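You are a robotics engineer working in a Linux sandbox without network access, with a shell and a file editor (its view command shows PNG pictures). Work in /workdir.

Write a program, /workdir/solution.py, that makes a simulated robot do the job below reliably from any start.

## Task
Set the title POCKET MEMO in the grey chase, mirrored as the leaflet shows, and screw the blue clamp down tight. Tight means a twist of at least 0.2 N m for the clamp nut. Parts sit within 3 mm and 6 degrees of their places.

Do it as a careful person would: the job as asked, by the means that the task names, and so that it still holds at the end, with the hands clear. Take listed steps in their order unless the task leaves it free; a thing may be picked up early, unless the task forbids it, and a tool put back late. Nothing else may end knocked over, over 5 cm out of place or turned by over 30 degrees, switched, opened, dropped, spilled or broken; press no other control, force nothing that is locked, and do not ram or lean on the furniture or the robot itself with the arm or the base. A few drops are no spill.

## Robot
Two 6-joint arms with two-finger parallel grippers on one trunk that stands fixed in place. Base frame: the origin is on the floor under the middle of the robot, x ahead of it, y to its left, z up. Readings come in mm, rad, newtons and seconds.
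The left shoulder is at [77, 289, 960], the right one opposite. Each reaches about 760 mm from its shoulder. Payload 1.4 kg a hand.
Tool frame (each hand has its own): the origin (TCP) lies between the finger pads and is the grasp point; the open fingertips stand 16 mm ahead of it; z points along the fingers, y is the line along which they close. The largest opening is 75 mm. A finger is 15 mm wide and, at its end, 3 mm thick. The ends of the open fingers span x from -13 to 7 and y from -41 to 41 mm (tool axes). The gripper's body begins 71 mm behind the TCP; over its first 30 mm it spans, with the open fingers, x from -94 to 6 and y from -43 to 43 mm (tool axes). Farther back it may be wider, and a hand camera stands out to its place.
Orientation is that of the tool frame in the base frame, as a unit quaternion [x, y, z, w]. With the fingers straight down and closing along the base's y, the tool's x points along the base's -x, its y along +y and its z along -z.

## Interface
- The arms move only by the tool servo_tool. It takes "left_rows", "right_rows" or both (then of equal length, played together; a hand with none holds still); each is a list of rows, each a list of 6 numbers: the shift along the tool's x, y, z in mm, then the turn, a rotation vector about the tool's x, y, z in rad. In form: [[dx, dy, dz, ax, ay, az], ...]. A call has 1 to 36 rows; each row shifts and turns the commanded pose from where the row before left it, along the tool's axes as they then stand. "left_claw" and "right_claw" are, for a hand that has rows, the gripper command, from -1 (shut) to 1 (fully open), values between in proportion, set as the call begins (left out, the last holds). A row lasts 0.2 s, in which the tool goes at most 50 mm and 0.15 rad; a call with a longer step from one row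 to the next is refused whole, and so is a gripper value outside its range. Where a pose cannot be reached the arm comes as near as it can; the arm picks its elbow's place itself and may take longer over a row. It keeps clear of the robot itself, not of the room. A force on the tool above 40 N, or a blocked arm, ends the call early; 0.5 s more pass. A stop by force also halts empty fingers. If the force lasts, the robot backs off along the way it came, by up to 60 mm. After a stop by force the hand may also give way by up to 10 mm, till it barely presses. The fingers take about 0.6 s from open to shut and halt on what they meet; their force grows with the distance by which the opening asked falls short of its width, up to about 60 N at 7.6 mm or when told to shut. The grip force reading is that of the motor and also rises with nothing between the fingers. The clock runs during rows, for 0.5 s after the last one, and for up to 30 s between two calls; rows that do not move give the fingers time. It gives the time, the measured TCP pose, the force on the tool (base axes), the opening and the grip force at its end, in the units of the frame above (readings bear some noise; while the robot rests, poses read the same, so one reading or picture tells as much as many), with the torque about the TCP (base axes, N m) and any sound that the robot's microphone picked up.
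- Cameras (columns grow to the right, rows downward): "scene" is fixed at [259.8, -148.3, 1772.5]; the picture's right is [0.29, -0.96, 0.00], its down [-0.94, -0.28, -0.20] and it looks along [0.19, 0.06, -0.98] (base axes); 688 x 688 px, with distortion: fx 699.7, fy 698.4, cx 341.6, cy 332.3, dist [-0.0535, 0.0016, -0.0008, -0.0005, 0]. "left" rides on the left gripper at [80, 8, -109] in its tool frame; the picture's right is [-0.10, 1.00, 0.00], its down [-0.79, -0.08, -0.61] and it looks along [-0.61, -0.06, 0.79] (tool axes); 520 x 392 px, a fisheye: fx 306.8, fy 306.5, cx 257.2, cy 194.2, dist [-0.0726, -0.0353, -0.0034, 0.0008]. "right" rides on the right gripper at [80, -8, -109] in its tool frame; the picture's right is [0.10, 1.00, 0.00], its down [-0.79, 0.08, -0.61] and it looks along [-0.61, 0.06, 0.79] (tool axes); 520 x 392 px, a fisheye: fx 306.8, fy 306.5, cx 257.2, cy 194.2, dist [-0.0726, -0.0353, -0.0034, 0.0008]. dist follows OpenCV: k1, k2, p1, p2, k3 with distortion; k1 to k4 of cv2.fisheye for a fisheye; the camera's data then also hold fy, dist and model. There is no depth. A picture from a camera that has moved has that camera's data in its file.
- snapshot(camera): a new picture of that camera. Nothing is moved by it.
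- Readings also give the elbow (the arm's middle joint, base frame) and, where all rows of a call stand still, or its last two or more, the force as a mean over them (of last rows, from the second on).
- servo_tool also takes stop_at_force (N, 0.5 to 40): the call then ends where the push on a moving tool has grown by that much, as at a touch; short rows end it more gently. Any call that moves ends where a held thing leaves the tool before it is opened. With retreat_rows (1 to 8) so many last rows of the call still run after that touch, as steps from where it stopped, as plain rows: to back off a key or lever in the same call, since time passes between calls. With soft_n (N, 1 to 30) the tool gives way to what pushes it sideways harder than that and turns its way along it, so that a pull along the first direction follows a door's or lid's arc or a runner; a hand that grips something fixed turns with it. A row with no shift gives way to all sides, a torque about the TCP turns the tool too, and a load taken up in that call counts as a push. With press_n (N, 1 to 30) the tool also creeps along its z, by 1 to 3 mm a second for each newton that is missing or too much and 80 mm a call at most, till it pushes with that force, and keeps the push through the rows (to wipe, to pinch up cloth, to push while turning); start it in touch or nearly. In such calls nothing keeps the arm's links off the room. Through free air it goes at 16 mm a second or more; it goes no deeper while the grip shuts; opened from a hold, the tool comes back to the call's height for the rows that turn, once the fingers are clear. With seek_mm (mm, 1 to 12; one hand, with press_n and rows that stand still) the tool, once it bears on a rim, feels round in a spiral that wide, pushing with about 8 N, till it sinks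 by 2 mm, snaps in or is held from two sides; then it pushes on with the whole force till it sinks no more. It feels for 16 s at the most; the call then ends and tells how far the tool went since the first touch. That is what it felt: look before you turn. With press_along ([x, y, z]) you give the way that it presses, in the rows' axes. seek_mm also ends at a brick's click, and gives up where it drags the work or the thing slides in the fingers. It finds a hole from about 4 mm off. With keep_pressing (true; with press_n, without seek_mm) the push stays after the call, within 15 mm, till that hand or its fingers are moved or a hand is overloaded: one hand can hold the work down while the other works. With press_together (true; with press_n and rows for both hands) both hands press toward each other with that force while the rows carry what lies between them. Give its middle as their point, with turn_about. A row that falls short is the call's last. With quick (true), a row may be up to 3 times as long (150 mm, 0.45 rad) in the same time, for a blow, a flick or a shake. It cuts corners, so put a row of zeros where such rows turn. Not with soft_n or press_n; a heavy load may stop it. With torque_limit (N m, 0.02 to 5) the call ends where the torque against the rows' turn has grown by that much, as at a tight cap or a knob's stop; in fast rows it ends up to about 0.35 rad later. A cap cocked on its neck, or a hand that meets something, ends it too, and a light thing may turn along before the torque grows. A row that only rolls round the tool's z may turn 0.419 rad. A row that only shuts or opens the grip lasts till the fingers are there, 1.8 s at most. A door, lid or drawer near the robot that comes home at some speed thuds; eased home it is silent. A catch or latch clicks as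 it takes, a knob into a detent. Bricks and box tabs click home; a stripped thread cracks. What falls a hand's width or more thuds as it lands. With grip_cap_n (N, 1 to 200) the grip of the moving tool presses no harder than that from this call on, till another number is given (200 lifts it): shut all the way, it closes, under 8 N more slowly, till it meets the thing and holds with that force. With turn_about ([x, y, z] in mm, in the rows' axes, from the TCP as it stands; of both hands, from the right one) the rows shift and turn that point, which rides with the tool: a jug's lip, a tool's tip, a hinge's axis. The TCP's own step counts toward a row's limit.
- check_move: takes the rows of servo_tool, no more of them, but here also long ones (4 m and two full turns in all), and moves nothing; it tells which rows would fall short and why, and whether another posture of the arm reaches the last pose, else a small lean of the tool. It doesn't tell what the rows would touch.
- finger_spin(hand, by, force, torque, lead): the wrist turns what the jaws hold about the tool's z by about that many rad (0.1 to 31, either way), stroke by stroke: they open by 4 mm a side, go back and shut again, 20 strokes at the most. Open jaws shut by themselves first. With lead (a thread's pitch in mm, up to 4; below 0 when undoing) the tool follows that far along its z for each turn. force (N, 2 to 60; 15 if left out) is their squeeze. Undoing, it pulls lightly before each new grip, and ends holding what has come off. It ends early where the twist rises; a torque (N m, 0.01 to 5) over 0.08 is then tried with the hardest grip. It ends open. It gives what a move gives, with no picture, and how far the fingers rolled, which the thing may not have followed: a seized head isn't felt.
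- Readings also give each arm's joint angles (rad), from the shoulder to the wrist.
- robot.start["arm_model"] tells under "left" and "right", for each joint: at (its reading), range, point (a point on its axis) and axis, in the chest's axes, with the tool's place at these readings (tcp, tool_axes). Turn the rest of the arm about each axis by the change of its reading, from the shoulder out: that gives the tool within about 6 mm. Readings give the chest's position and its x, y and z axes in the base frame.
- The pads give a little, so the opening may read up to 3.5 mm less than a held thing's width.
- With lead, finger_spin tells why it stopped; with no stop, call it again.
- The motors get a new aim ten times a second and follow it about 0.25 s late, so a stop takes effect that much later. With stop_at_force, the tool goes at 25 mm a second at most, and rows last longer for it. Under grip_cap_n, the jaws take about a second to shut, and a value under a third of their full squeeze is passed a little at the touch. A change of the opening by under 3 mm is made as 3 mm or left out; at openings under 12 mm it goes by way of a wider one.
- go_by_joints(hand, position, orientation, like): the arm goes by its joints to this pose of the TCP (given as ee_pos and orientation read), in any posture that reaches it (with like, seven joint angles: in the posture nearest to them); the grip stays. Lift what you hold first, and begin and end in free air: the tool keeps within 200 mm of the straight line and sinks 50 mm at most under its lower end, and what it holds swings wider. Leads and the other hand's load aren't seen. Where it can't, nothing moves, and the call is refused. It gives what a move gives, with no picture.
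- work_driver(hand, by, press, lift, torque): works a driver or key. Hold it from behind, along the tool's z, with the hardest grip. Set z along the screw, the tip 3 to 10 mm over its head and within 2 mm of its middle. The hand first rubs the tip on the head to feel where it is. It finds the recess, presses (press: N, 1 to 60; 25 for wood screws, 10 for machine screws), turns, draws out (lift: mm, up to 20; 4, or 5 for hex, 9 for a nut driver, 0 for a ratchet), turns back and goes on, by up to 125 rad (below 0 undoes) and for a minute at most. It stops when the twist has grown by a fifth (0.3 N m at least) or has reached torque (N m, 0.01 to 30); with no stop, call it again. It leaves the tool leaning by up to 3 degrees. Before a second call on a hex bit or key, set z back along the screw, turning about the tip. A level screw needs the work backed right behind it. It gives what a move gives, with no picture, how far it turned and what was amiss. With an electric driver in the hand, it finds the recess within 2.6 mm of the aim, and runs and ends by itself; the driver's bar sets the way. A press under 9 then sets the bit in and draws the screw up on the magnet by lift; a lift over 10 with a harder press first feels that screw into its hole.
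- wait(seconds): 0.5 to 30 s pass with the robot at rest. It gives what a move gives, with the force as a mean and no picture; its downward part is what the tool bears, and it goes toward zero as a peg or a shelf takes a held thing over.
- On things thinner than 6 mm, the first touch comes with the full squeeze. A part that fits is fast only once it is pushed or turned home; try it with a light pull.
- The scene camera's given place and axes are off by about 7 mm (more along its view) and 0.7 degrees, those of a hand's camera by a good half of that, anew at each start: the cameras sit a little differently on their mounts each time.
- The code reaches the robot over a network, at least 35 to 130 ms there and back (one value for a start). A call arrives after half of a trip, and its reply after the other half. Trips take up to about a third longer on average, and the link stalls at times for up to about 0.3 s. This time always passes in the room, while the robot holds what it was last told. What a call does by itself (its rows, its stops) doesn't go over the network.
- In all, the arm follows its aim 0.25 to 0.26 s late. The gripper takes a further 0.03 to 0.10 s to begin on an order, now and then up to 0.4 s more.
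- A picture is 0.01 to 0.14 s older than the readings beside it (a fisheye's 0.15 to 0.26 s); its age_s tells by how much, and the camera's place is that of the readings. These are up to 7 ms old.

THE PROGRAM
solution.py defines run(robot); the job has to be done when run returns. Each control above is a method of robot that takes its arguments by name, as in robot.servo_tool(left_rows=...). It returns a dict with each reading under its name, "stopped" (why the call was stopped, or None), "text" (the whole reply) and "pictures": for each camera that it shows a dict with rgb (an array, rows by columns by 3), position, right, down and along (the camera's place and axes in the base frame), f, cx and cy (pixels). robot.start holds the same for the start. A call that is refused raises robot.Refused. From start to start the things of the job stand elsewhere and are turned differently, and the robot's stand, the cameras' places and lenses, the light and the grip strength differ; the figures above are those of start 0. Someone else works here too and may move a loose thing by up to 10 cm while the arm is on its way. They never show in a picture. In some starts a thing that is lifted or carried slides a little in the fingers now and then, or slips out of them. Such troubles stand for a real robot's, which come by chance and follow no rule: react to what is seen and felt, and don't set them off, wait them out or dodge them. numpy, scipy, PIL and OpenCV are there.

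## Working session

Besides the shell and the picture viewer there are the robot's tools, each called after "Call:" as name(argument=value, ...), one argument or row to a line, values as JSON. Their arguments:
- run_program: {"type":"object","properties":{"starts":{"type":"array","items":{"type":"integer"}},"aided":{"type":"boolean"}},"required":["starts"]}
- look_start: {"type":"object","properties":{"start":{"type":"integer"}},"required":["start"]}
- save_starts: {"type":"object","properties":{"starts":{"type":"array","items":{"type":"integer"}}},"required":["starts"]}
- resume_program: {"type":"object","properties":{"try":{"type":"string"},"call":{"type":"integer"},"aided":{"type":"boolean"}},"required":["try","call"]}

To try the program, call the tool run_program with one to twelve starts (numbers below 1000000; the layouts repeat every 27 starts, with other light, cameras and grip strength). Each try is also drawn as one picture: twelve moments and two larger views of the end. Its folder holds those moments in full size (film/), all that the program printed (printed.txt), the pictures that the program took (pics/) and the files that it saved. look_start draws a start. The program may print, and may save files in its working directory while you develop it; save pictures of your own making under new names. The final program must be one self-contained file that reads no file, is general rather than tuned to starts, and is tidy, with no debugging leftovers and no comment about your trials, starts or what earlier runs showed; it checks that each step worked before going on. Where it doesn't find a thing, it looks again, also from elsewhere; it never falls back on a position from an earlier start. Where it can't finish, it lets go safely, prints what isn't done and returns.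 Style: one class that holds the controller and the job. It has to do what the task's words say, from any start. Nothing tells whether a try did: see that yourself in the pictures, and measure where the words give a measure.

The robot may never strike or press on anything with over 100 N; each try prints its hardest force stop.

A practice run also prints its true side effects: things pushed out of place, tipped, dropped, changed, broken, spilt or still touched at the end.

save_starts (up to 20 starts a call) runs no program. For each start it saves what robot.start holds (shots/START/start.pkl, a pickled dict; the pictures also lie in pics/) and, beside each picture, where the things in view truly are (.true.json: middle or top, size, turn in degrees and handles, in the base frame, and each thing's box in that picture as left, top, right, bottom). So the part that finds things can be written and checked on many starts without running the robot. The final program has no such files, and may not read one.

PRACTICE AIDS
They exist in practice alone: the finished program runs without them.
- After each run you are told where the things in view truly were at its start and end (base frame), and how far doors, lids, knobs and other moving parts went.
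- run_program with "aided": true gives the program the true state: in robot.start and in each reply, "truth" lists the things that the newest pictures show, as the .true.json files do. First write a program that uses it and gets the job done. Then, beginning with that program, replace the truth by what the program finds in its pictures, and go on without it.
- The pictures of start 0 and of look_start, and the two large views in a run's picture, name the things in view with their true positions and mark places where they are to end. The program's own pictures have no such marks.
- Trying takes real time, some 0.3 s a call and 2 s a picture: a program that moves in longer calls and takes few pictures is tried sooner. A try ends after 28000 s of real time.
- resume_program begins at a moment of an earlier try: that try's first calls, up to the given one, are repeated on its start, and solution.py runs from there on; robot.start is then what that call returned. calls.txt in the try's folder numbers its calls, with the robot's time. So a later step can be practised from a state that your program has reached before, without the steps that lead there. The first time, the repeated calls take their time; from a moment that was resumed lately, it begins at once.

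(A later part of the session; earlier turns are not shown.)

Call:
run_program(
  starts=[171,182,183,164,170,168,173,185],
  aided=true,
)

```text
start 171: the program ran to its end; ended at 1807 s after 1144 calls; force stops 0; side effects: none; picture: runs/033_start171/film.png
truly, at the start (base frame, mm): type chase middle [435.0, -62.0, 755.0], turned -1.0 degrees; letter p block middle [685.0, 56.0, 752.0], turned 121.0 degrees; letter o block middle [560.0, 54.0, 760.0], turned 143.0 degrees; letter c block middle [499.0, -378.0, 752.0], turned 131.0 degrees; letter k block middle [331.0, 86.0, 752.0], turned -55.0 degrees; letter e block middle [606.0, 167.0, 760.0], turned -102.0 degrees; letter t block middle [516.0, -129.0, 752.0], turned -132.0 degrees; type spacer middle [665.0, -167.0, 750.0], turned -172.0 degrees; letter m block middle [370.0, -183.0, 752.0], turned -4.0 degrees; letter e block middle [422.0, -174.0, 752.0], turned 112.0 degrees; letter m block middle [614.0, -97.0, 752.0], turned -152.0 degrees; letter o block middle [401.0, 42.0, 752.0], turned 163.0 degrees; type spacer middle [591.0, -223.0, 758.0], turned 26.0 degrees; line clamp middle [593.0, -25.0, 750.0], turned 118.0 degrees; clamp nut middle [545.0, -286.0, 754.0], turned 155.0 degrees; eraser middle [320.0, 483.0, 754.0], turned -90.0 degrees
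truly, at the end (base frame, mm): type chase middle [311.0, 1.0, 755.0], turned 130.0 degrees; letter p block middle [258.0, 40.0, 766.0], turned 130.0 degrees; letter o block middle [317.0, 19.0, 766.0], turned 130.0 degrees; letter c block middle [275.0, 20.0, 766.0], turned 130.0 degrees; letter k block middle [283.0, 10.0, 766.0], turned 130.0 degrees; letter e block middle [291.0, 0.0, 766.0], turned 130.0 degrees; letter t block middle [299.0, -9.0, 766.0], turned 130.0 degrees; type spacer middle [324.0, 10.0, 764.0], turned -50.0 degrees; letter m block middle [307.0, 31.0, 766.0], turned 130.0 degrees; letter e block middle [298.0, 41.0, 766.0], turned 130.0 degrees; letter m block middle [289.0, 52.0, 766.0], turned 130.0 degrees; letter o block middle [266.0, 30.0, 766.0], turned 130.0 degrees; type spacer middle [281.0, 61.0, 764.0], turned -50.0 degrees; line clamp middle [336.0, -28.0, 764.0], turned 130.0 degrees; clamp nut middle [348.0, -43.0, 765.0], turned -145.0 degrees; eraser middle [320.0, 483.0, 754.0], turned -90.0 degrees

start 182: the program ran to its end; ended at 1655 s after 1010 calls; force stops 0; side effects: none; picture: runs/033_start182/film.png
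truly, at the start (base frame, mm): type chase middle [488.0, -82.0, 755.0], turned -7.0 degrees; letter p block middle [263.0, -147.0, 752.0], turned 11.0 degrees; letter o block middle [531.0, 158.0, 760.0], turned 19.0 degrees; letter c block middle [640.0, -202.0, 752.0], turned -11.0 degrees; letter k block middle [358.0, 195.0, 752.0], turned -2.0 degrees; letter e block middle [432.0, -9.0, 752.0], turned 6.0 degrees; letter t block middle [480.0, 148.0, 760.0], turned -154.0 degrees; type spacer middle [586.0, 71.0, 750.0], turned -168.0 degrees; letter m block middle [496.0, -5.0, 752.0], turned -105.0 degrees; letter e block middle [276.0, -43.0, 752.0], turned -40.0 degrees; letter m block middle [396.0, -368.0, 752.0], turned -100.0 degrees; letter o block middle [623.0, 66.0, 752.0], turned 43.0 degrees; type spacer middle [535.0, -319.0, 750.0], turned 39.0 degrees; line clamp middle [512.0, 53.0, 750.0], turned -171.0 degrees; clamp nut middle [619.0, -20.0, 746.0], turned 25.0 degrees; eraser middle [270.0, 533.0, 754.0], turned -90.0 degrees
truly, at the end (base frame, mm): type chase middle [330.0, 55.0, 755.0], turned 137.0 degrees; letter p block middle [272.0, 87.0, 766.0], turned 137.0 degrees; letter o block middle [281.0, 79.0, 766.0], turned 137.0 degrees; letter c block middle [291.0, 69.0, 766.0], turned 137.0 degrees; letter k block middle [301.0, 61.0, 766.0], turned 137.0 degrees; letter e block middle [311.0, 93.0, 766.0], turned 137.0 degrees; letter t block middle [319.0, 44.0, 766.0], turned 137.0 degrees; type spacer middle [341.0, 66.0, 764.0], turned 137.0 degrees; letter m block middle [301.0, 103.0, 766.0], turned 137.0 degrees; letter e block middle [310.0, 52.0, 766.0], turned 137.0 degrees; letter m block middle [321.0, 84.0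, 766.0], turned 137.0 degrees; letter o block middle [333.0, 74.0, 766.0], turned 137.0 degrees; type spacer middle [292.0, 111.0, 764.0], turned -43.0 degrees; line clamp middle [358.0, 29.0, 764.0], turned 137.0 degrees; clamp nut middle [371.0, 17.0, 765.0], turned -16.0 degrees; paste cloth middle [450.0, 403.0, 760.0], its own corners [[384.0, 424.0, 745.0], [372.0, 309.0, 745.0], [479.0, 319.0, 746.0], [527.0, 439.0, 747.0]], 40% lying open

start 183: the program ran to its end; ended at 1332 s after 808 calls; force stops 0; side effects: none; picture: runs/033_start183/film.png
truly, at the start (base frame, mm): type chase middle [465.0, 26.0, 755.0], turned -90.0 degrees; letter p block middle [525.0, -81.0, 752.0], turned -162.0 degrees; letter o block middle [652.0, -93.0, 752.0], turned 35.0 degrees; letter c block middle [340.0, -100.0, 752.0], turned 115.0 degrees; letter k block middle [640.0, 214.0, 752.0], turned -46.0 degrees; letter e block middle [547.0, 18.0, 752.0], turned 67.0 degrees; letter t block middle [360.0, 152.0, 752.0], turned -92.0 degrees; type spacer middle [366.0, -54.0, 750.0], turned 63.0 degrees; letter m block middle [597.0, -48.0, 752.0], turned 104.0 degrees; letter e block middle [463.0, -292.0, 752.0], turned 129.0 degrees; letter m block middle [387.0, 8.0, 752.0], turned 73.0 degrees; letter o block middle [654.0, 46.0, 752.0], turned 134.0 degrees; type spacer middle [504.0, -276.0, 750.0], turned -94.0 degrees; line clamp middle [570.0, 85.0, 750.0], turned 42.0 degrees; clamp nut middle [335.0, 33.0, 746.0], turned 22.0 degrees; letter f block middle [447.0, -218.0, 760.0], turned -90.0 degrees
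truly, at the end (base frame, mm): type chase middle [302.0, -8.0, 755.0], turned -118.0 degrees; letter p block middle [286.0, -73.0, 766.0], turned -117.0 degrees; letter o block middle [292.0, -61.0, 766.0], turned -117.0 degrees; letter c block middle [298.0, -49.0, 766.0], turned -117.0 degrees; letter k block middle [305.0, -38.0, 766.0], turned -117.0 degrees; letter e block middle [270.0, -36.0, 766.0], turned -118.0 degrees; letter t block middle [316.0, -16.0, 766.0], turned -118.0 degrees; type spacer middle [258.0, -60.0, 764.0], turned 62.0 degrees; letter m block middle [276.0, -24.0, 766.0], turned -118.0 degrees; letter e block middle [310.0, -27.0, 766.0], turned -117.0 degrees; letter m block middle [263.0, -48.0, 766.0], turned -118.0 degrees; letter o block middle [283.0, -11.0, 766.0], turned -118.0 degrees; type spacer middle [289.0, 0.0, 764.0], turned 62.0 degrees; line clamp middle [320.0, 26.0, 764.0], turned -118.0 degrees; clamp nut middle [328.0, 42.0, 765.0], turned 123.0 degrees; paste cloth middle [450.0, 453.0, 760.0], its own corners [[384.0, 474.0, 745.0], [372.0, 359.0, 745.0], [479.0, 369.0, 746.0], [527.0, 489.0, 747.0]], 40% lying open

start 164: the program ran to its end; ended at 1503 s after 981 calls; force stops 0; side effects: none; picture: runs/033_start164/film.png
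truly, at the start (base frame, mm): type chase middle [391.0, 71.0, 755.0], turned -93.0 degrees; letter p block middle [465.0, 44.0, 752.0], turned -75.0 degrees; letter o block middle [465.0, -40.0, 752.0], turned -171.0 degrees; letter c block middle [353.0, -273.0, 752.0], turned -23.0 degrees; letter k block middle [285.0, 138.0, 752.0], turned -130.0 degrees; letter e block middle [619.0, 16.0, 752.0], turned 99.0 degrees; letter t block middle [605.0, -29.0, 752.0], turned -167.0 degrees; type spacer middle [663.0, -118.0, 750.0], turned 118.0 degrees; letter m block middle [533.0, -59.0, 752.0], turned -63.0 degrees; letter e block middle [662.0, 51.0, 752.0], turned -172.0 degrees; letter m block middle [482.0, -147.0, 760.0], turned 76.0 degrees; letter o block middle [663.0, 269.0, 752.0], turned -179.0 degrees; type spacer middle [524.0, -246.0, 758.0], turned 175.0 degrees; line clamp middle [526.0, 46.0, 750.0], turned -61.0 degrees; clamp nut middle [420.0, -91.0, 746.0], turned 132.0 degrees; letter f block middle [497.0, -268.0, 760.0], turned -90.0 degrees
truly, at the end (base frame, mm): type chase middle [305.0, -31.0, 755.0], turned -133.0 degrees; letter p block middle [272.0, -89.0, 766.0], turned -133.0 degrees; letter o block middle [281.0, -79.0, 766.0], turned -133.0 degrees; letter c block middle [290.0, -69.0, 766.0], turned -134.0 degrees; letter k block middle [299.0, -60.0, 766.0], turned -134.0 degrees; letter e block middle [308.0, -51.0, 766.0], turned -134.0 degrees; letter t block middle [316.0, -42.0, 766.0], turned -133.0 degrees; type spacer middle [294.0, -19.0, 764.0], turned -133.0 degrees; letter m block middle [276.0, -39.0, 766.0], turned -133.0 degrees; letter e block middle [266.0, -49.0, 766.0], turned -133.0 degrees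; letter m block middle [257.0, -59.0, 766.0], turned -133.0 degrees; letter o block middle [286.0, -28.0, 766.0], turned -133.0 degrees; type spacer middle [248.0, -68.0, 764.0], turned 47.0 degrees; line clamp middle [331.0, -3.0, 764.0], turned -133.0 degrees; clamp nut middle [343.0, 10.0, 765.0], turned 49.0 degrees; eraser middle [320.0, 533.0, 754.0], turned -90.0 degrees

start 170: the program ran to its end; ended at 1395 s after 839 calls; force stops 0; side effects: none; picture: runs/033_start170/film.png
truly, at the start (base frame, mm): type chase middle [467.0, 33.0, 755.0], turned -83.0 degrees; letter p block middle [382.0, -221.0, 752.0], turned 51.0 degrees; letter o block middle [618.0, -217.0, 752.0], turned -26.0 degrees; letter c block middle [611.0, 43.0, 752.0], turned 166.0 degrees; letter k block middle [575.0, 226.0, 760.0], turned -175.0 degrees; letter e block middle [568.0, 25.0, 752.0], turned -94.0 degrees; letter t block middle [323.0, 108.0, 752.0], turned 134.0 degrees; type spacer middle [607.0, -106.0, 750.0], turned -63.0 degrees; letter m block middle [576.0, 58.0, 752.0], turned 40.0 degrees; letter e block middle [459.0, -352.0, 752.0], turned 157.0 degrees; letter m block middle [628.0, -34.0, 752.0], turned 59.0 degrees; letter o block middle [359.0, -71.0, 752.0], turned -166.0 degrees; type spacer middle [387.0, -120.0, 750.0], turned 165.0 degrees; line clamp middle [294.0, -23.0, 750.0], turned 29.0 degrees; clamp nut middle [578.0, -296.0, 746.0], turned -152.0 degrees; letter f block middle [447.0, -218.0, 760.0], turned -90.0 degrees
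truly, at the end (base frame, mm): type chase middle [303.0, -28.0, 755.0], turned -133.0 degrees; letter p block middle [271.0, -87.0, 766.0], turned -133.0 degrees; letter o block middle [284.0, -25.0, 766.0], turned -133.0 degrees; letter c block middle [289.0, -67.0, 766.0], turned -133.0 degrees; letter k block middle [298.0, -57.0, 766.0], turned -133.0 degrees; letter e block middle [265.0, -46.0, 766.0], turned -133.0 degrees; letter t block middle [315.0, -40.0, 766.0], turned -133.0 degrees; type spacer middle [292.0, -17.0, 764.0], turned 47.0 degrees; letter m block middle [255.0, -57.0, 766.0], turned -133.0 degrees; letter e block middle [306.0, -48.0, 766.0], turned -133.0 degrees; letter m block middle [274.0, -37.0, 766.0], turned -133.0 degrees; letter o block middle [279.0, -77.0, 766.0], turned -133.0 degrees; type spacer middle [246.0, -66.0, 764.0], turned -133.0 degrees; line clamp middle [330.0, 0.0, 764.0], turned -133.0 degrees; clamp nut middle [342.0, 13.0, 765.0], turned -87.0 degrees; paste cloth middle [450.0, 453.0, 760.0], its own corners [[384.0, 474.0, 745.0], [372.0, 359.0, 745.0], [479.0, 369.0, 746.0], [527.0, 489.0, 747.0]], 40% lying open

start 168: the program ran to its end; ended at 1348 s after 863 calls; force stops 0; side effects: none; picture: runs/033_start168/film.png
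truly, at the start (base frame, mm): type chase middle [519.0, 87.0, 755.0], turned -99.0 degrees; letter p block middle [508.0, -83.0, 760.0], turned 117.0 degrees; letter o block middle [367.0, 75.0, 752.0], turned -148.0 degrees; letter c block middle [426.0, 63.0, 752.0], turned 174.0 degrees; letter k block middle [702.0, 299.0, 752.0], turned -84.0 degrees; letter e block middle [385.0, 237.0, 752.0], turned 11.0 degrees; letter t block middle [660.0, 66.0, 752.0], turned -158.0 degrees; type spacer middle [323.0, 329.0, 750.0], turned -63.0 degrees; letter m block middle [660.0, 22.0, 752.0], turned -143.0 degrees; letter e block middle [542.0, 217.0, 760.0], turned -29.0 degrees; letter m block middle [499.0, -241.0, 752.0], turned -41.0 degrees; letter o block middle [668.0, 176.0, 752.0], turned -129.0 degrees; type spacer middle [365.0, -43.0, 750.0], turned 168.0 degrees; line clamp middle [610.0, 138.0, 750.0], turned -90.0 degrees; clamp nut middle [399.0, 138.0, 746.0], turned -86.0 degrees; letter r block middle [547.0, 280.0, 760.0], turned -96.0 degrees
truly, at the end (base frame, mm): type chase middle [299.0, 42.0, 755.0], turned 132.0 degrees; letter p block middle [244.0, 80.0, 766.0], turned 132.0 degrees; letter o block middle [253.0, 70.0, 766.0], turned 132.0 degrees; letter c block middle [262.0, 60.0, 766.0], turned 132.0 degrees; letter k block middle [271.0, 50.0, 766.0], turned 132.0 degrees; letter e block middle [279.0, 41.0, 766.0], turned 132.0 degrees; letter t block middle [288.0, 32.0, 766.0], turned 132.0 degrees; type spacer middle [267.0, 102.0, 764.0], turned -48.0 degrees; letter m block middle [294.0, 72.0, 766.0], turned 132.0 degrees; letter e block middle [284.0, 82.0, 766.0], turned 132.0 degrees; letter m block middle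 [275.0, 92.0, 766.0], turned 132.0 degrees; letter o block middle [304.0, 61.0, 766.0], turned 132.0 degrees; type spacer middle [312.0, 52.0, 764.0], turned 132.0 degrees; line clamp middle [325.0, 14.0, 764.0], turned 132.0 degrees; clamp nut middle [337.0, 0.0, 765.0], turned 152.0 degrees; paste cloth middle [500.0, 503.0, 760.0], its own corners [[434.0, 524.0, 745.0], [422.0, 409.0, 745.0], [529.0, 419.0, 746.0], [577.0, 539.0, 747.0]], 40% lying open

start 173: the program ran to its end; ended at 1536 s after 1054 calls; force stops 0; side effects: none; picture: runs/033_start173/film.png
truly, at the start (base frame, mm): type chase middle [457.0, -21.0, 755.0], turned -96.0 degrees; letter p block middle [602.0, -148.0, 752.0], turned 110.0 degrees; letter o block middle [340.0, -211.0, 752.0], turned 52.0 degrees; letter c block middle [504.0, -158.0, 760.0], turned -113.0 degrees; letter k block middle [540.0, 44.0, 752.0], turned -46.0 degrees; letter e block middle [376.0, 164.0, 752.0], turned -38.0 degrees; letter t block middle [579.0, -79.0, 752.0], turned -128.0 degrees; type spacer middle [560.0, -11.0, 750.0], turned 55.0 degrees; letter m block middle [441.0, 150.0, 760.0], turned -16.0 degrees; letter e block middle [488.0, 114.0, 760.0], turned -96.0 degrees; letter m block middle [526.0, -53.0, 752.0], turned 0.0 degrees; letter o block middle [601.0, -4.0, 752.0], turned -57.0 degrees; type spacer middle [425.0, 108.0, 758.0], turned 74.0 degrees; line clamp middle [334.0, -49.0, 750.0], turned -97.0 degrees; clamp nut middle [379.0, -126.0, 746.0], turned 21.0 degrees; letter r block middle [484.0, 185.0, 760.0], turned -91.0 degrees
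truly, at the end (base frame, mm): type chase middle [399.0, -354.0, 755.0], turned 171.0 degrees; letter p block middle [332.0, -359.0, 766.0], turned 171.0 degrees; letter o block middle [345.0, -361.0, 766.0], turned 171.0 degrees; letter c block middle [358.0, -363.0, 766.0], turned 171.0 degrees; letter k block middle [371.0, -365.0, 766.0], turned 171.0 degrees; letter e block middle [376.0, 164.0, 752.0], turned -38.0 degrees; letter t block middle [396.0, -369.0, 766.0], turned 171.0 degrees; type spacer middle [560.0, -11.0, 750.0], turned 55.0 degrees; letter m block middle [349.0, -330.0, 766.0], turned 171.0 degrees; letter e block middle [384.0, -368.0, 766.0], turned 171.0 degrees; letter m block middle [526.0, -53.0, 752.0], turned 0.0 degrees; letter o block middle [601.0, -4.0, 752.0], turned -57.0 degrees; type spacer middle [336.0, -328.0, 764.0], turned -9.0 degrees; line clamp middle [334.0, -49.0, 750.0], turned -97.0 degrees; clamp nut middle [379.0, -126.0, 746.0], turned 21.0 degrees; paste cloth middle [450.0, 403.0, 760.0], its own corners [[384.0, 424.0, 745.0], [372.0, 309.0, 745.0], [479.0, 319.0, 746.0], [527.0, 439.0, 747.0]], 40% lying open

start 185: the program ran to its end; ended at 1645 s after 1149 calls; force stops 0; side effects: none; picture: runs/033_start185/film.png
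truly, at the start (base frame, mm): type chase middle [343.0, 96.0, 755.0], turned 178.0 degrees; letter p block middle [473.0, -309.0, 752.0], turned 107.0 degrees; letter o block middle [622.0, 120.0, 752.0], turned 110.0 degrees; letter c block middle [431.0, 16.0, 752.0], turned -146.0 degrees; letter k block middle [635.0, 179.0, 752.0], turned -2.0 degrees; letter e block middle [484.0, 43.0, 752.0], turned 47.0 degrees; letter t block middle [510.0, 0.0, 752.0], turned 6.0 degrees; type spacer middle [482.0, 89.0, 750.0], turned -58.0 degrees; letter m block middle [432.0, 279.0, 760.0], turned -165.0 degrees; letter e block middle [299.0, 186.0, 752.0], turned 132.0 degrees; letter m block middle [526.0, 37.0, 752.0], turned 156.0 degrees; letter o block middle [442.0, 177.0, 760.0], turned -58.0 degrees; type spacer middle [601.0, 53.0, 750.0], turned -34.0 degrees; line clamp middle [625.0, -87.0, 750.0], turned 74.0 degrees; clamp nut middle [520.0, 95.0, 746.0], turned 90.0 degrees; letter r block middle [495.0, 230.0, 760.0], turned -90.0 degrees
truly, at the end (base frame, mm): type chase middle [343.0, 96.0, 755.0], turned 178.0 degrees; letter p block middle [277.0, 82.0, 766.0], turned 178.0 degrees; letter o block middle [332.0, 112.0, 766.0], turned 179.0 degrees; letter c block middle [304.0, 81.0, 766.0], turned 178.0 degrees; letter k block middle [317.0, 81.0, 766.0], turned 177.0 degrees; letter e block middle [304.0, 113.0, 766.0], turned 178.0 degrees; letter t block middle [342.0, 80.0, 766.0], turned 177.0 degrees; type spacer middle [277.0, 114.0, 764.0], turned 178.0 degrees; letter m block middle [290.0, 113.0, 766.0], turned 178.0 degrees; letter e block middle [330.0, 80.0, 766.0], turned 177.0 degrees; letter m block middle [317.0,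 112.0, 766.0], turned 178.0 degrees; letter o block middle [290.0, 82.0, 766.0], turned 178.0 degrees; type spacer middle [360.0, 111.0, 759.0], turned 178.0 degrees; line clamp middle [625.0, -87.0, 750.0], turned 74.0 degrees; clamp nut middle [520.0, 95.0, 746.0], turned 90.0 degrees; paste cloth middle [450.0, 453.0, 760.0], its own corners [[384.0, 474.0, 745.0], [372.0, 359.0, 745.0], [479.0, 369.0, 746.0], [527.0, 489.0, 747.0]], 40% lying open
```

```bash
cd /workdir/dev; for s in 171 182 183 164 170 168 173 185; do echo "== $s"; grep "TROUBLE\|SAYS\|PRINT\|END" /workdir/runs/033_start$s/dev.txt | cut -c1-220; done
```

```text
== 171
  411 p071   SAYS servo_tool  stopped in row 8 (left hand): the held thing left the tool; the commanded pose is now the measured one
  412 p071   TROUBLE stopped in row 8 (left hand): the held thing left the tool; the commanded pose is now the measured one lastfit 0.68/78
  412 p071 PRINT Looking again: stopped in row 8 (left hand): the held thing left the tool; the commanded pose is now the measured one
  759 p133   SAYS servo_tool  stopped in row 11 (left hand): the held thing left the tool; the commanded pose is now the measured one
  761 p133   TROUBLE stopped in row 11 (left hand): the held thing left the tool; the commanded pose is now the measured one lastfit 0.62/66
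  761 p133 PRINT Looking again: stopped in row 11 (left hand): the held thing left the tool; the commanded pose is now the measured one
 1390 p238  SAYS servo_tool {'press_n': 4, 'seek_mm': 5} the left tool went since the first touch: [-0.4, 1.0, 0.4]
 1494 p252  SAYS servo_tool {'press_n': 4, 'seek_mm': 5} the left tool went since the first touch: [0.1, 0.0, -0.3]
 1780 p267   SAYS servo_tool {'torque_limit': 0.6} stopped in row 20 (left hand): the held thing left the tool; the commanded pose is now the measured one
 1799 p268 PRINT The title is set and the clamp is tight.
 1807 p268 END real 1967 s cpu 166 calls 1144 [array([[ -7., -29.,  -9.,  -7., -10., -12.],
== 182
  100 p025    TROUBLE the chase is not where it was lastfit 0.16/312
  100 p025 PRINT Looking again: the chase is not where it was
 1236 p197  SAYS servo_tool {'press_n': 4, 'seek_mm': 5} the left tool went since the first touch: [-4.4, 0.2, -14.1]|stopped in row 2 (left hand): it sank and bears again, or is held from two sides; the commanded pose i
 1336 p213  SAYS servo_tool {'press_n': 4, 'seek_mm': 5} the left tool went since the first touch: [0.3, -0.1, -0.3]
 1647 p229 PRINT The title is set and the clamp is tight.
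 1655 p229 END real 1839 s cpu 104 calls 1010 [array([[ -9., -27., -14.,  -4., -11., -11.],
== 183
  958 p148  SAYS servo_tool {'press_n': 4, 'seek_mm': 5} the right tool went since the first touch: [-0.7, -1.1, -15.9]|stopped in row 2 (right hand): it sank and bears again, or is held from two sides; the commanded pos
 1011 p155  SAYS servo_tool {'press_n': 4, 'seek_mm': 5} the right tool went since the first touch: [-0.2, -0.3, -0.4]
 1326 p171 PRINT The title is set and the clamp is tight.
 1332 p171 END real 1565 s cpu 70 calls 808 [array([[ -8., -27., -15.,  -8., -10., -11.],
== 164
 1006 p170  SAYS servo_tool {'press_n': 4, 'seek_mm': 5} the right tool went since the first touch: [-0.4, -3.2, -5.1]|stopped in row 2 (right hand): it sank and bears again, or is held from two sides; the commanded pose
 1057 p177  SAYS servo_tool {'press_n': 4, 'seek_mm': 5} the right tool went since the first touch: [-0.1, -0.3, -0.3]
 1345 p192  TROUBLE the fingers have missed the nut lastfit 0.36/1437
 1345 p192 PRINT Looking again: the fingers have missed the nut
 1481 p221   SAYS servo_tool {'torque_limit': 0.6} stopped in row 20 (right hand): the held thing left the tool; the commanded pose is now the measured one
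 1498 p222 PRINT The title is set and the clamp is tight.
 1503 p222 END real 1709 s cpu 97 calls 981 [array([[ -8., -26.,  -9.,  -7.,  -8., -13.],
== 170
  992 p151  SAYS servo_tool {'press_n': 4, 'seek_mm': 5} the right tool went since the first touch: [-1.7, -2.0, -7.8]|stopped in row 2 (right hand): it sank and bears again, or is held from two sides; the commanded pose
 1075 p163  SAYS servo_tool {'press_n': 4, 'seek_mm': 5} the right tool went since the first touch: [0.1, 0.2, -0.2]
 1389 p179 PRINT The title is set and the clamp is tight.
 1395 p179 END real 1609 s cpu 71 calls 839 [array([[ -8., -25., -14.,  -8., -10., -13.],
== 168
   53 p024 TROUBLE the chase can't be brought within reach lastfit 0.18/332
   53 p024 PRINT Looking again: the chase can't be brought within reach
  960 p169  SAYS servo_tool {'press_n': 4, 'seek_mm': 5} the left tool went since the first touch: [-0.8, 1.1, -0.1]
 1013 p176  SAYS servo_tool {'press_n': 4, 'seek_mm': 5} the left tool went since the first touch: [3.6, 8.7, -3.0]
 1039 p180  SAYS servo_tool {'press_n': 4, 'seek_mm': 5} the left tool went since the first touch: [0.7, -3.2, -5.1]|stopped in row 2 (left hand): it sank and bears again, or is held from two sides; the commanded pose is
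 1340 p196 PRINT The title is set and the clamp is tight.
 1348 p196 END real 1579 s cpu 88 calls 863 [array([[ -8., -28., -10., -10.,  -8., -13.],
== 173
  366 p065  TROUBLE no hand gets at the E lastfit 0.49/95
  366 p065 PRINT Looking again: no hand gets at the E
  443 p092  TROUBLE no hand gets at the E lastfit 0.00/0
  443 p092 PRINT Looking again: no hand gets at the E
  863 p163    TROUBLE the block is not where it was lastfit 0.25/43
  863 p163 PRINT Looking again: the block is not where it was
  943 p190  TROUBLE no hand gets at the E lastfit 0.00/0
  943 p190 PRINT Looking again: no hand gets at the E
 1049 p217  TROUBLE no E is in sight lastfit 0.00/0
 1049 p217 PRINT Looking again: no E is in sight
 1203 p245    TROUBLE the block is not where it was lastfit 0.23/46
 1203 p245 PRINT Looking again: the block is not where it was
 1284 p272  TROUBLE no hand gets at the E lastfit 0.00/0
 1284 p272 PRINT Looking again: no hand gets at the E
 1391 p299  TROUBLE no hand gets at the E lastfit 0.00/0
 1391 p299 PRINT Looking again: no hand gets at the E
 1499 p326  TROUBLE no E is in sight lastfit 0.00/0
 1499 p326 PRINT Looking again: no E is in sight
 1499 p326 PRINT Not done: setting the E, setting the M, setting the O, setting the spacer, setting the clamp, setting the nut, tightening the nut
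 1536 p326 END real 1690 s cpu 355 calls 1054 [array([[ -8., -22., -16., -10., -10., -13.],
== 185
  763 p132   TROUBLE the spacer is not in its seat lastfit 0.87/30
  763 p132 PRINT Looking again: the spacer is not in its seat
  839 p159  TROUBLE no hand gets at the spacer lastfit 0.00/0
  839 p159 PRINT Looking again: no hand gets at the spacer
  985 p187    TROUBLE the spacer is not where it was lastfit 0.29/55
  985 p187 PRINT Looking again: the spacer is not where it was
 1064 p214  TROUBLE no spacer is in sight lastfit 0.00/0
 1064 p214 PRINT Looking again: no spacer is in sight
 1175 p241  TROUBLE no spacer is in sight lastfit 0.00/0
 1175 p241 PRINT Looking again: no spacer is in sight
 1284 p268  TROUBLE no hand gets at the spacer lastfit 0.00/0
 1284 p268 PRINT Looking again: no hand gets at the spacer
 1390 p295  TROUBLE no spacer is in sight lastfit 0.00/0
 1390 p295 PRINT Looking again: no spacer is in sight
 1499 p322  TROUBLE no spacer is in sight lastfit 0.00/0
 1499 p322 PRINT Looking again: no spacer is in sight
 1608 p349  TROUBLE no spacer is in sight lastfit 0.00/0
 1608 p349 PRINT Looking again: no spacer is in sight
 1608 p349 PRINT Not done: setting the spacer, setting the clamp, setting the nut, tightening the nut
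 1645 p349 END real 1807 s cpu 326 calls 1149 [array([[ -8., -25., -13., -10., -12., -10.],
```

```bash
cd /workdir/dev; ./d 033 185 118 190 | cut -c1-260
```

```text
676 p118 track O 0.62/125 (321.3 225.5 751.4 y93.3 t0.3) T:o [0.7 0.5 0.6] y94 t0
680 p118 glide miss [0.8 -0.2 0.1|-0.0 -0.0 0.0] load 0.4
681 p119 check_grip 0.64/72 w15.8 at [ 1.2 0.1 18.1] pitch -0.6 T:o [ 0.6 0.2 -0.5] y93 t0
686 p120 check_grip 0.71/72 w15.8 at [ 1.1 0. 18.4] pitch -0.7 T:o [-0.6 0.5 0.8] y178 t1
686 p120 track chase 0.46/1149 (341.6 95.4 753.4 y177.8 t0.3) T:cha [1.4 0.6 1.6] y178 t0
686 p120 sight [-14.6 -12.8 45.7|-0.0 -0.6 0.3]
689 p120 glide miss [-0.9 0.3 -0.1|0.2 0.3 -0.2] load 0.4
689 p120 steer to [-16. -11.8 15.5] lack [ 1. -0.3 -0.1]
692 p120 glide miss [-4.6 2.9 -1.3|0.8 1.3 0.0] load 0.4
692 p120 steer to [ 2. -19.3 15.5] lack [ 5.1 -2.9 -1.3]
694 p120 glide miss [-4.9 1.1 -1.5|0.2 1.1 0.1] load 0.4
694 p120 steer to [ 14.1 -15.8 13.5] lack [ 5.3 -1. -1.5]
697 p120 glide miss [-2.1 0.4 -1.1|-0.0 0.8 -0.1] load 0.4
697 p120 steer to [ 12.1 -15.8 11.5] lack [ 2.4 -0.3 -1.1]
701 p120 glide miss [-0.3 -0.0 -1.2|-0.0 -0.0 -0.1]
703 p121 track chase 0.43/1179 (342.9 95.0 753.8 y178.3 t0.4) T:cha [0.1 1. 1.2] y178 t0
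703 p121 track O 0.33/90 (333.9 112.2 765.4 y-179.9 t0.4) T:o [-0.9 -0.2 0.6] y178 t0
703 p121 confirm O OFF [-1.7 -1.0 0.2|0.0 0.0 0.0]
703 p121 fill spacer ======== call 517
703 p121 take spacer left (601.4 53.1 749.2 y-35.7 t0.3) tool (595.8 57.2 762.1 y144.3 t39.0) open 38 cost 2.0 call 517
709 p122 track spacer 0.51/67 (600.4 53.8 749.1 y-35.7 t0.2) T:spa [ 0.6 -0.8 0.9] y-34 t0
711 p122 glide miss [-0.4 0.1 1.3|0.0 0.2 0.1]
712 p123 track spacer 0.53/67 (600.5 53.6 748.7 y-37.1 t0.3) T:spa [ 0.5 -0.6 1.3] y-34 t0
715 p123 glide miss [-1.9 0.6 -3.5|0.2 0.5 0.0] load 0.2
716 p124 check_grip 0.63/28 w15.8 at [ 0.8 0.1 13.5] pitch -42.4 T:spa [-0.3 -0.4 -0.3] y-35 t0
716 p124 put (323.2 231.8 761.3 y95.2 t38.7)
721 p125 check_grip 0.79/27 w15.8 at [ 0.9 0.1 13.5] pitch -38.8 T:spa [ 0.8 -0.7 0.9] y-84 t1
723 p125 glide miss [-1.1 -0.9 -0.6|-0.2 0.2 -0.2] load 0.2
728 p125 glide miss [1.2 -0.1 0.7|-0.0 0.2 -0.0]
728 p126 track spacer 0.72/68 (325.5 226.8 749.7 y-85.1 t0.2) T:spa [ 0.5 -0.8 0.3] y-84 t0
728 p126 take spacer left (325.5 226.8 749.7 y94.9 t0.0) tool (325.9 222.3 768.4 y94.9 t0.0) open 32 cost 0.0 call 538
733 p127 track spacer 0.65/67 (325.0 226.1 750.3 y94.6 t0.2) T:spa [ 1. -0.1 -0.3] y-84 t0
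735 p127 glide miss [-0.6 0.3 -1.1|0.1 0.0 -0.1]
736 p128 track spacer 0.61/67 (325.7 225.9 750.1 y93.7 t0.1) T:spa [ 0.3 0.1 -0.1] y-84 t0
740 p128 glide miss [1.1 -0.3 0.8|-0.1 -0.1 0.0] load 0.2
740 p129 check_grip 0.68/38 w15.6 at [ 3.3 0.1 20.5] pitch -1.0 T:spa [1.1 0.7 0.5] y-85 t0
746 p130 check_grip 0.70/38 w15.6 at [ 2.2 -0.6 22.7] pitch -0.9 T:spa [-1.2 1.5 2.9] y-1 t1
746 p130 track chase 0.43/1216 (341.7 94.6 753.0 y177.9 t0.3) T:cha [1.3 1.4 2. ] y178 t0
746 p130 sight [-16.2 -10.6 44.0|0.4 0.3 0.4]
749 p130 glide miss [-1.6 0.5 -0.0|0.0 0.1 -0.2] load 0.2
749 p130 steer to [-13.5 -11.8 14. ] lack [ 1.7 -0.4 0. ]
752 p130 glide miss [-7.6 3.4 -1.1|0.9 1.6 -0.0] load 0.2
752 p130 steer to [ 4.5 -19.3 14. ] lack [ 8.4 -3.5 -1. ]
753 p131 check_grip 0.37/39 w15.6 at [ 2.3 -1.3 24.1] pitch -4.7 T:spa [-2. 2.8 3.3] y-1 t3
753 p131 track chase 0.41/1183 (342.1 94.8 754.0 y178.0 t0.4) T:cha [0.9 1.2 1. ] y178 t0
753 p131 sight [-3.5 -14.5 12.7|0.6 -2.3 -0.1]
754 p131 glide miss [-6.3 1.5 -0.5|0.3 1.2 0.2] load 0.2
754 p131 steer to [ 2.6 -15.8 12. ] lack [ 6.9 -1.4 -0.5]
758 p131 glide miss [-4.1 0.5 -1.1|0.2 1.0 -0.3] load 0.2
758 p131 steer to [ 0.6 -15.8 10. ] lack [ 4.5 -0.5 -1. ]
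762 p131 glide miss [-0.9 0.5 -1.5|0.1 0.1 -0.1]
763 p132 track chase 0.45/1242 (342.6 95.1 753.7 y178.1 t0.4) T:cha [0.4 0.9 1.3] y178 t0
763 p132 track spacer 0.87/30 (340.3 112.1 763.4 y178.0 t0.4) T:o [-8.3 -0.1 2.6] y179 t0
763 p132 TROUBLE the spacer is not in its seat lastfit 0.87/30
763 p132 PRINT Looking again: the spacer is not in its seat
839 p159 find_all call 636
839 p159 fill spacer ======== call 636
839 p159 TROUBLE no hand gets at the spacer lastfit 0.00/0
839 p159 PRINT Looking again: no hand gets at the spacer
945 p186 find_all call 706
945 p186 fill spacer ======== call 706
945 p186 take spacer left (210.8 617.6 745.0 y-77.8 t90.0) tool (214.7 614.9 760.8 y178.0 t21.0) open 42 cost 9.6 call 706
985 p187 TROUBLE the spacer is not where it was lastfit 0.29/55
985 p187 PRINT Looking again: the spacer is not where it was
989 p187 glide miss [-0.3 0.5 0.5|0.0 -0.0 0.1]
```

```bash
cd /workdir/dev; grep "find_all\|TROUBLE\|====\|take\|identify" /workdir/runs/033_start173/dev.txt | cut -c1-520 | head -60
```

```text
   54 p024 find_all chase(457.7 -21.1 752.6 y-96.4) clamp(333.8 -49.6 749.4 y-97.4) C(504.0 -158.4 759.7 y-112.4) P(602.2 -148.4 751.4 y109.5) F(447.5 -268.6 759.3 y-90.2) T(578.6 -78.9 751.4 y-127.2) M(441.1 150.4 759.6 y-15.7) spacer(560.2 -10.5 749.3 y54.4) E(487.5 113.5 759.5 y-95.8) O(600.9 -4.0 751.1 y-56.8) R(483.5 184.8 759.4 y-90.8) K(540.2 43.9 751.3 y-46.2) M(526.3 -53.1 751.5 y0.6) spacer(424.4 108.7 758.0 y74.7) O(339.5 -210.9 751.4 y52.9) nut(379.5 -126.1 746.3 y-0.0) E(375.4 163.9 751.6 y-39.0) call 
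   54 p024  take chase right (457.7 -21.1 752.6 y-96.4 t0.4) tool (456.5 -31.9 772.2 y-96.3 t15.0) open 25 cost 3.2 call 58
  126 p027 fill P ======== call 78
  126 p027  take P right (602.2 -148.4 751.4 y109.5 t0.3) tool (596.6 -150.4 766.4 y-160.5 t33.0) open 34 cost 1.8 call 78
  157 p033  take P right (381.4 -194.3 751.8 y159.7 t0.0) tool (384.2 -195.3 769.0 y159.7 t0.0) open 32 cost 0.0 call 103
  194 p038 fill O ======== call 129
  198 p039  take O right (340.4 -211.4 751.7 y53.1 t0.3) tool (341.8 -212.4 767.3 y143.1 t9.0) open 36 cost 1.3 call 133
  224 p044  take O right (323.7 -196.7 751.4 y128.2 t0.0) tool (324.9 -198.3 768.6 y128.2 t0.0) open 32 cost 0.0 call 154
  260 p049 fill C ======== call 179
  260 p049  take C right (504.0 -158.4 759.7 y-112.4 t0.0) tool (505.0 -156.0 776.9 y-112.4 t0.0) open 32 cost 0.0 call 179
  302 p055 fill K ======== call 209
  302 p055  take K right (540.2 43.9 751.3 y-46.2 t0.3) tool (535.2 39.1 765.7 y-136.2 t39.0) open 35 cost 2.0 call 209
  330 p060  take K right (352.6 -196.2 752.5 y-139.3 t0.0) tool (354.5 -194.6 769.7 y-139.3 t0.0) open 32 cost 0.0 call 231
  366 p065 fill E ======== call 257
  366 p065  TROUBLE no hand gets at the E lastfit 0.49/95
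  443 p092 find_all chase(399.2 -353.9 753.7 y171.0) clamp(333.5 -49.6 750.2 y-97.2) T(578.3 -78.7 751.5 y-127.5) M(440.6 150.2 759.6 y-14.6) M(525.9 -53.0 751.7 y0.7) O(600.6 -3.9 751.3 y-57.5) E(487.0 113.4 759.5 y-96.1) R(483.0 184.6 759.3 y-90.6) spacer(559.9 -10.3 749.3 y55.8) F(447.1 -268.8 759.5 y-89.5) spacer(344.6 -78.3 748.3 y80.6L) nut(379.0 -126.4 746.5 y-0.0) E(375.0 163.7 751.5 y-38.3) call 329
  443 p092 fill E ======== call 329
  443 p092  TROUBLE no hand gets at the E lastfit 0.00/0
  551 p119 find_all chase(399.1 -353.9 753.8 y170.9) clamp(333.4 -49.6 749.4 y-97.2) T(578.3 -78.7 751.5 y-127.3) M(440.7 150.4 759.7 y-15.7) E(487.2 113.7 759.5 y-95.9) R(483.1 184.8 759.4 y-90.9) F(447.3 -268.7 759.2 y-89.5) O(600.7 -3.7 751.3 y-56.8) M(526.0 -52.9 751.6 y0.5) nut(379.2 -126.2 746.7 y-0.0) spacer(559.8 -10.3 749.4 y54.5) spacer(424.1 108.6 758.1 y75.9) block(281.7 585.4 748.4 y-60.0L) call 401
  551 p119 fill E ======== call 401
  551 p119  take E right (487.2 113.7 759.5 y-95.9 t0.2) tool (486.4 105.9 773.2 y-95.9 t45.0) open 38 cost 2.3 call 401
  614 p124  take E right (351.6 -197.6 751.5 y-125.6 t0.0) tool (353.3 -195.2 768.7 y-125.6 t0.0) open 32 cost 0.0 call 423
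  648 p129 fill T ======== call 448
  648 p129  take T right (578.3 -78.7 751.5 y-127.3 t0.4) tool (574.1 -84.2 766.0 y-127.3 t39.0) open 38 cost 1.9 call 448
  675 p134  take T right (353.0 -195.7 752.0 y-110.0 t0.0) tool (354.0 -192.9 769.2 y-110.0 t0.0) open 32 cost 0.0 call 470
  708 p139 fill spacer ======== call 495
  708 p139  take spacer right (424.1 108.6 758.1 y75.9 t0.4) tool (422.6 102.8 778.0 y-104.1 t33.0) open 38 cost 3.0 call 495
  741 p145  take spacer right (349.8 -195.9 750.0 y-92.2 t0.0) tool (350.0 -191.4 768.7 y-92.2 t0.0) open 32 cost 0.0 call 520
  778 p150 fill M ======== call 546
  778 p150  take M right (440.7 150.4 759.7 y-15.7 t0.1) tool (438.8 143.7 774.1 y-105.7 t39.0) open 38 cost 2.0 call 546
  818 p157  take M right (352.3 -224.6 751.9 y-144.7 t0.0) tool (353.1 -224.0 769.1 y-144.7 t0.0) open 32 cost 0.0 call 576
  854 p162 fill E ======== call 601
  863 p163    TROUBLE the block is not where it was lastfit 0.25/43
  943 p190 find_all chase(398.5 -354.3 753.5 y171.1) clamp(333.4 -49.6 750.2 y-97.3) M(525.9 -52.8 751.6 y0.7) O(600.8 -3.7 751.2 y-56.8) R(483.0 184.6 759.2 y-90.9) F(447.0 -268.6 759.3 y-89.9) spacer(559.7 -10.1 749.4 y56.6) nut(378.6 -126.1 746.2 y0.0) E(374.8 163.8 751.7 y-38.6) call 681
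  943 p190 fill E ======== call 681
  943 p190  TROUBLE no hand gets at the E lastfit 0.00/0
 1049 p217 find_all chase(399.3 -354.3 753.0 y170.9) clamp(333.9 -49.9 749.2 y-97.3) F(447.2 -268.7 759.6 y-90.6) R(483.4 184.9 759.4 y-90.8) spacer(560.4 -10.2 749.4 y55.9) O(601.2 -3.7 751.2 y-56.9) M(526.5 -52.8 751.6 y1.0) nut(379.5 -126.1 746.4 y0.0) call 752
 1049 p217 fill E ======== call 752
 1049 p217  TROUBLE no E is in sight lastfit 0.00/0
 1157 p244 find_all chase(399.1 -354.2 753.8 y170.8) clamp(333.4 -49.7 750.2 y-97.1) M(525.9 -53.0 751.8 y0.7) R(482.8 184.5 759.4 y-90.2) O(600.5 -3.8 751.4 y-57.1) spacer(559.7 -10.4 749.4 y54.8) F(447.4 -268.9 759.3 y-90.0) nut(379.1 -126.6 746.3 y-0.0) block(269.4 597.1 748.3 y80.2L) call 825
 1157 p244 fill E ======== call 825
 1203 p245    TROUBLE the block is not where it was lastfit 0.23/46
 1284 p272 find_all chase(398.7 -354.2 753.1 y170.7) clamp(333.3 -49.8 749.4 y-97.2) R(482.9 184.6 759.5 y-90.9) M(526.0 -53.0 751.5 y0.8) F(446.7 -268.8 759.5 y-89.1) spacer(559.8 -10.3 749.2 y55.9) O(600.6 -3.9 751.5 y-57.8) nut(378.9 -126.3 746.5 y0.0) E(374.9 163.5 751.6 y-38.2) call 907
 1284 p272 fill E ======== call 907
 1284 p272  TROUBLE no hand gets at the E lastfit 0.00/0
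 1391 p299 find_all chase(399.1 -354.1 753.2 y170.8) clamp(333.5 -49.6 750.0 y-97.3) M(526.1 -52.7 751.7 y0.8) O(600.9 -3.5 751.2 y-56.6) F(447.2 -268.6 759.4 y-89.7) spacer(560.0 -9.9 749.5 y55.3) nut(378.9 -126.1 746.2 y-0.0) E(374.8 163.8 751.7 y-39.0) call 978
 1391 p299 fill E ======== call 978
 1391 p299  TROUBLE no hand gets at the E lastfit 0.00/0
 1499 p326 find_all chase(398.8 -354.5 753.1 y170.8) clamp(333.9 -50.2 749.1 y-97.6) F(447.0 -268.8 759.7 y-90.6) R(483.4 184.8 759.5 y-90.7) spacer(560.3 -10.3 749.5 y55.7) M(526.5 -53.0 751.6 y1.0) O(601.1 -3.8 751.2 y-56.6) nut(379.2 -126.3 746.4 y-0.0) call 1051
 1499 p326 fill E ======== call 1051
 1499 p326  TROUBLE no E is in sight lastfit 0.00/0
```

```bash
cd /workdir/dev; cat b.py; python3 b.py 033_start173 0; ls /workdir/v | tail -5
```

```text
from rv import *
R=Run(sys.argv[1]);i=int(sys.argv[2])
V,things,g,arms=R.survey(i)
hues,odd,seen=overview(V)
sums=np.zeros(CELLS+(3,));w=np.full(CELLS+(1,),1e-9)
for v in V:
    p,d=from_above(v,TABLE+4);sums+=p*d[...,None]**6;w+=d[...,None]**6
top=np.uint8(sums/w)[...,::-1].copy()
a=top.copy()
for m,c in ((g.bare,(0,255,0)),(g.height>12,(0,0,255))):
    cv2.drawContours(a,cv2.findContours(np.uint8(m),cv2.RETR_LIST,cv2.CHAIN_APPROX_NONE)[0],-1,c,1)
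b=np.uint8(np.clip(norm(hues,axis=2)/.4*255,0,255));b=cv2.cvtColor(b,cv2.COLOR_GRAY2BGR);b[norm(hues,axis=2)<.17,0]=0
cv2.imwrite('/workdir/v/r.png',np.vstack([a[::-1,::-1],b[::-1,::-1]]))
print([x.green for x in arms])
[array([-0.14, -0.1 ], dtype=float32), array([-0.1 , -0.11], dtype=float32)]
m1.png
m2.png
r.png
r1.png
s.png
```

View /workdir/v/r.png

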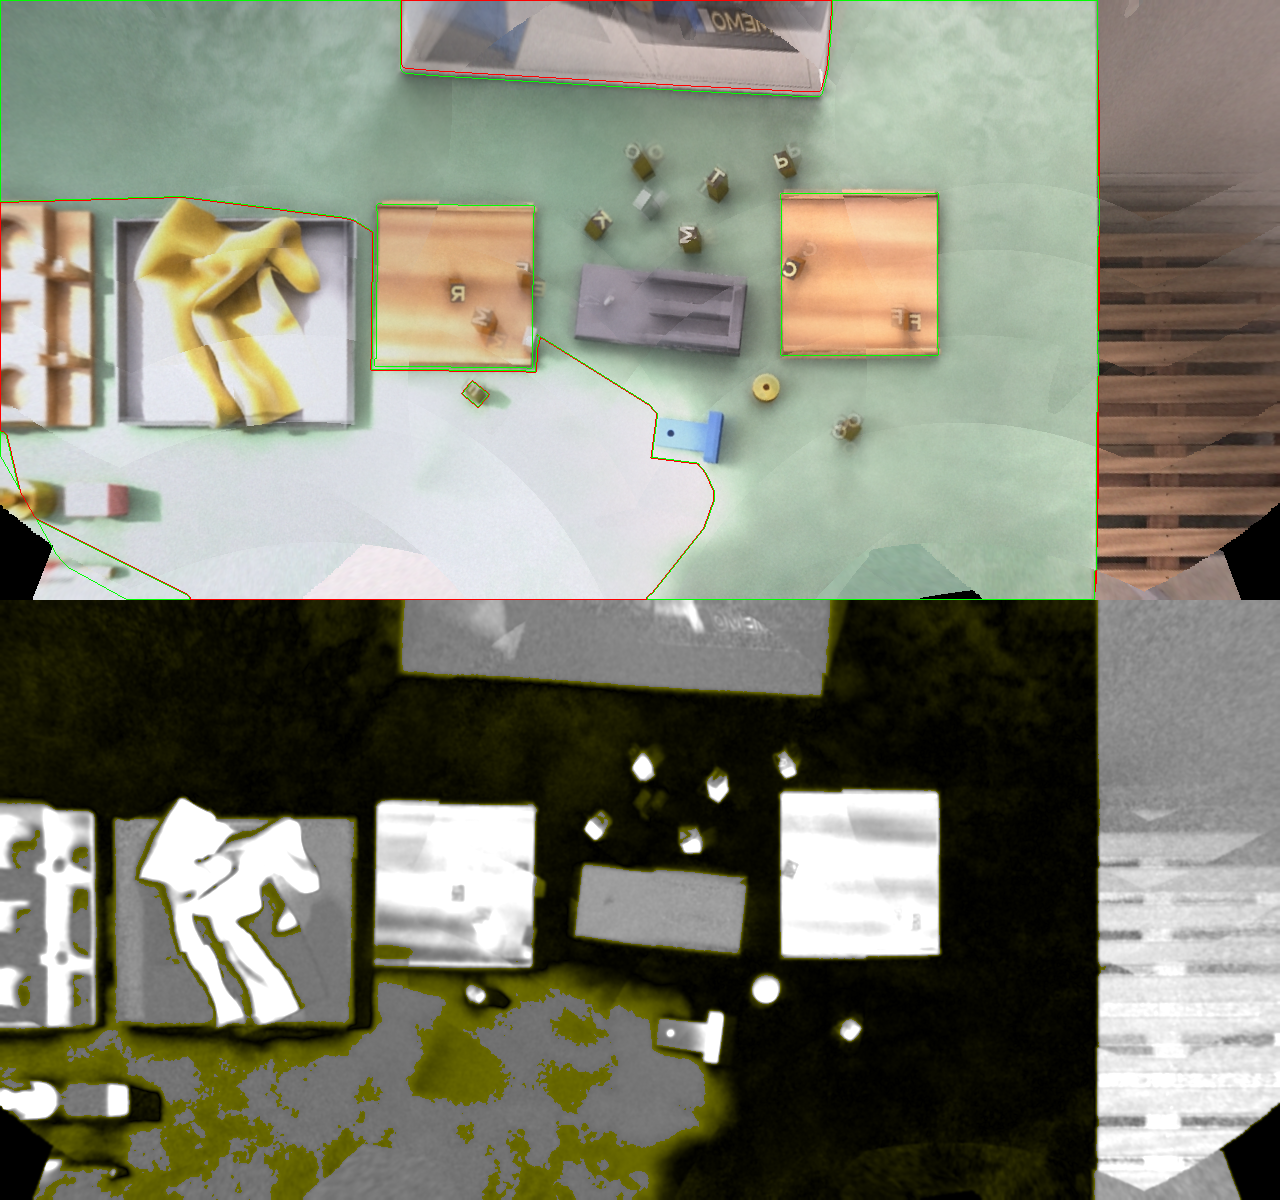

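```bash
cd /workdir/dev; python3 rv.py 033_start185 129 130 131 132 133 134 135 -c 4 -s 400 2>&1 | tail -3; grep find_all /workdir/runs/033_start185/dev.txt | cut -c1-400
```

```text
   53 p024 find_all chase(342.6 96.1 753.2 y177.9) clamp(625.2 -86.8 749.6 y74.2) K(635.3 179.7 751.4 y-1.8) O(441.7 177.0 759.6 y-58.7) O(622.0 120.8 751.1 y-69.7) R(494.7 230.1 759.6 y-90.6) E(483.8 42.7 751.5 y47.6) E(298.2 186.2 751.8 y131.7) T(509.7 -0.0 751.4 y5.7) M(525.7 37.0 751.4 y156.0) F(446.6 -218.2 759.7 y-90.5) spacer(481.4 89.7 749.5 y-57.4) spacer(601.4 53.1 749.2 y-35.7) C(430.5 
  839 p159 find_all chase(340.2 96.3 753.2 y178.0) clamp(625.2 -86.9 748.9 y74.3) F(446.3 -218.2 759.5 y-90.2) R(494.6 230.2 760.9 y-90.3) nut(520.6 94.9 744.9 y-0.0) spacer(735.9 386.0 753.1 y-21.7L) call 636
  945 p186 find_all chase(340.3 96.3 753.1 y178.2) clamp(625.2 -86.3 749.3 y74.4) F(446.0 -218.2 759.5 y-90.3) R(494.6 229.9 759.5 y-90.4) nut(520.2 95.0 745.6 y-0.0) spacer(210.8 617.6 745.0 y-77.8L) call 706
 1064 p214 find_all chase(340.7 95.8 753.4 y178.0) clamp(625.1 -86.6 749.2 y74.0) F(446.4 -218.3 759.6 y-90.5) R(493.9 230.2 760.8 y-90.5) nut(520.8 95.2 744.7 y-0.0) call 786
 1175 p241 find_all chase(341.0 96.2 753.7 y178.1) clamp(625.3 -86.7 748.8 y73.9) R(494.4 230.5 759.5 y-90.6) F(446.6 -218.3 759.6 y-90.7) nut(520.1 95.0 746.1 y0.0) call 860
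 1284 p268 find_all chase(340.2 96.3 753.3 y178.0) clamp(624.8 -86.4 749.0 y74.1) F(446.1 -218.4 760.3 y-90.2) nut(519.7 94.8 745.7 y0.0) spacer(760.9 389.8 750.0 y-38.0) R(493.5 231.2 759.1 y-89.5) call 932
 1390 p295 find_all chase(340.4 96.4 753.0 y178.2) clamp(625.6 -86.6 748.6 y74.4) F(446.1 -218.4 759.6 y-90.0) R(492.8 230.8 764.5 y-90.3) nut(520.5 95.2 745.0 y0.0) call 1002
 1499 p322 find_all chase(340.7 95.8 753.0 y178.2) clamp(623.8 -86.7 749.3 y74.0) F(446.5 -218.4 759.7 y-90.5) R(493.7 230.2 760.9 y-90.2) nut(520.7 95.1 744.9 y0.0) call 1074
 1608 p349 find_all chase(340.1 95.9 748.8 y178.3) clamp(625.1 -87.1 749.0 y74.2) F(445.8 -219.3 760.6 y-90.8) R(496.3 231.2 758.2 y-90.2) nut(520.9 95.0 745.1 y0.0) call 1146
```

View /workdir/v/r.png

```text
read_image /workdir/v/r.png failed: ret.returncode=1, ret.stderr=b'convert: the picture is 4800x48 pixels; each side may be at most 4096\n'
```

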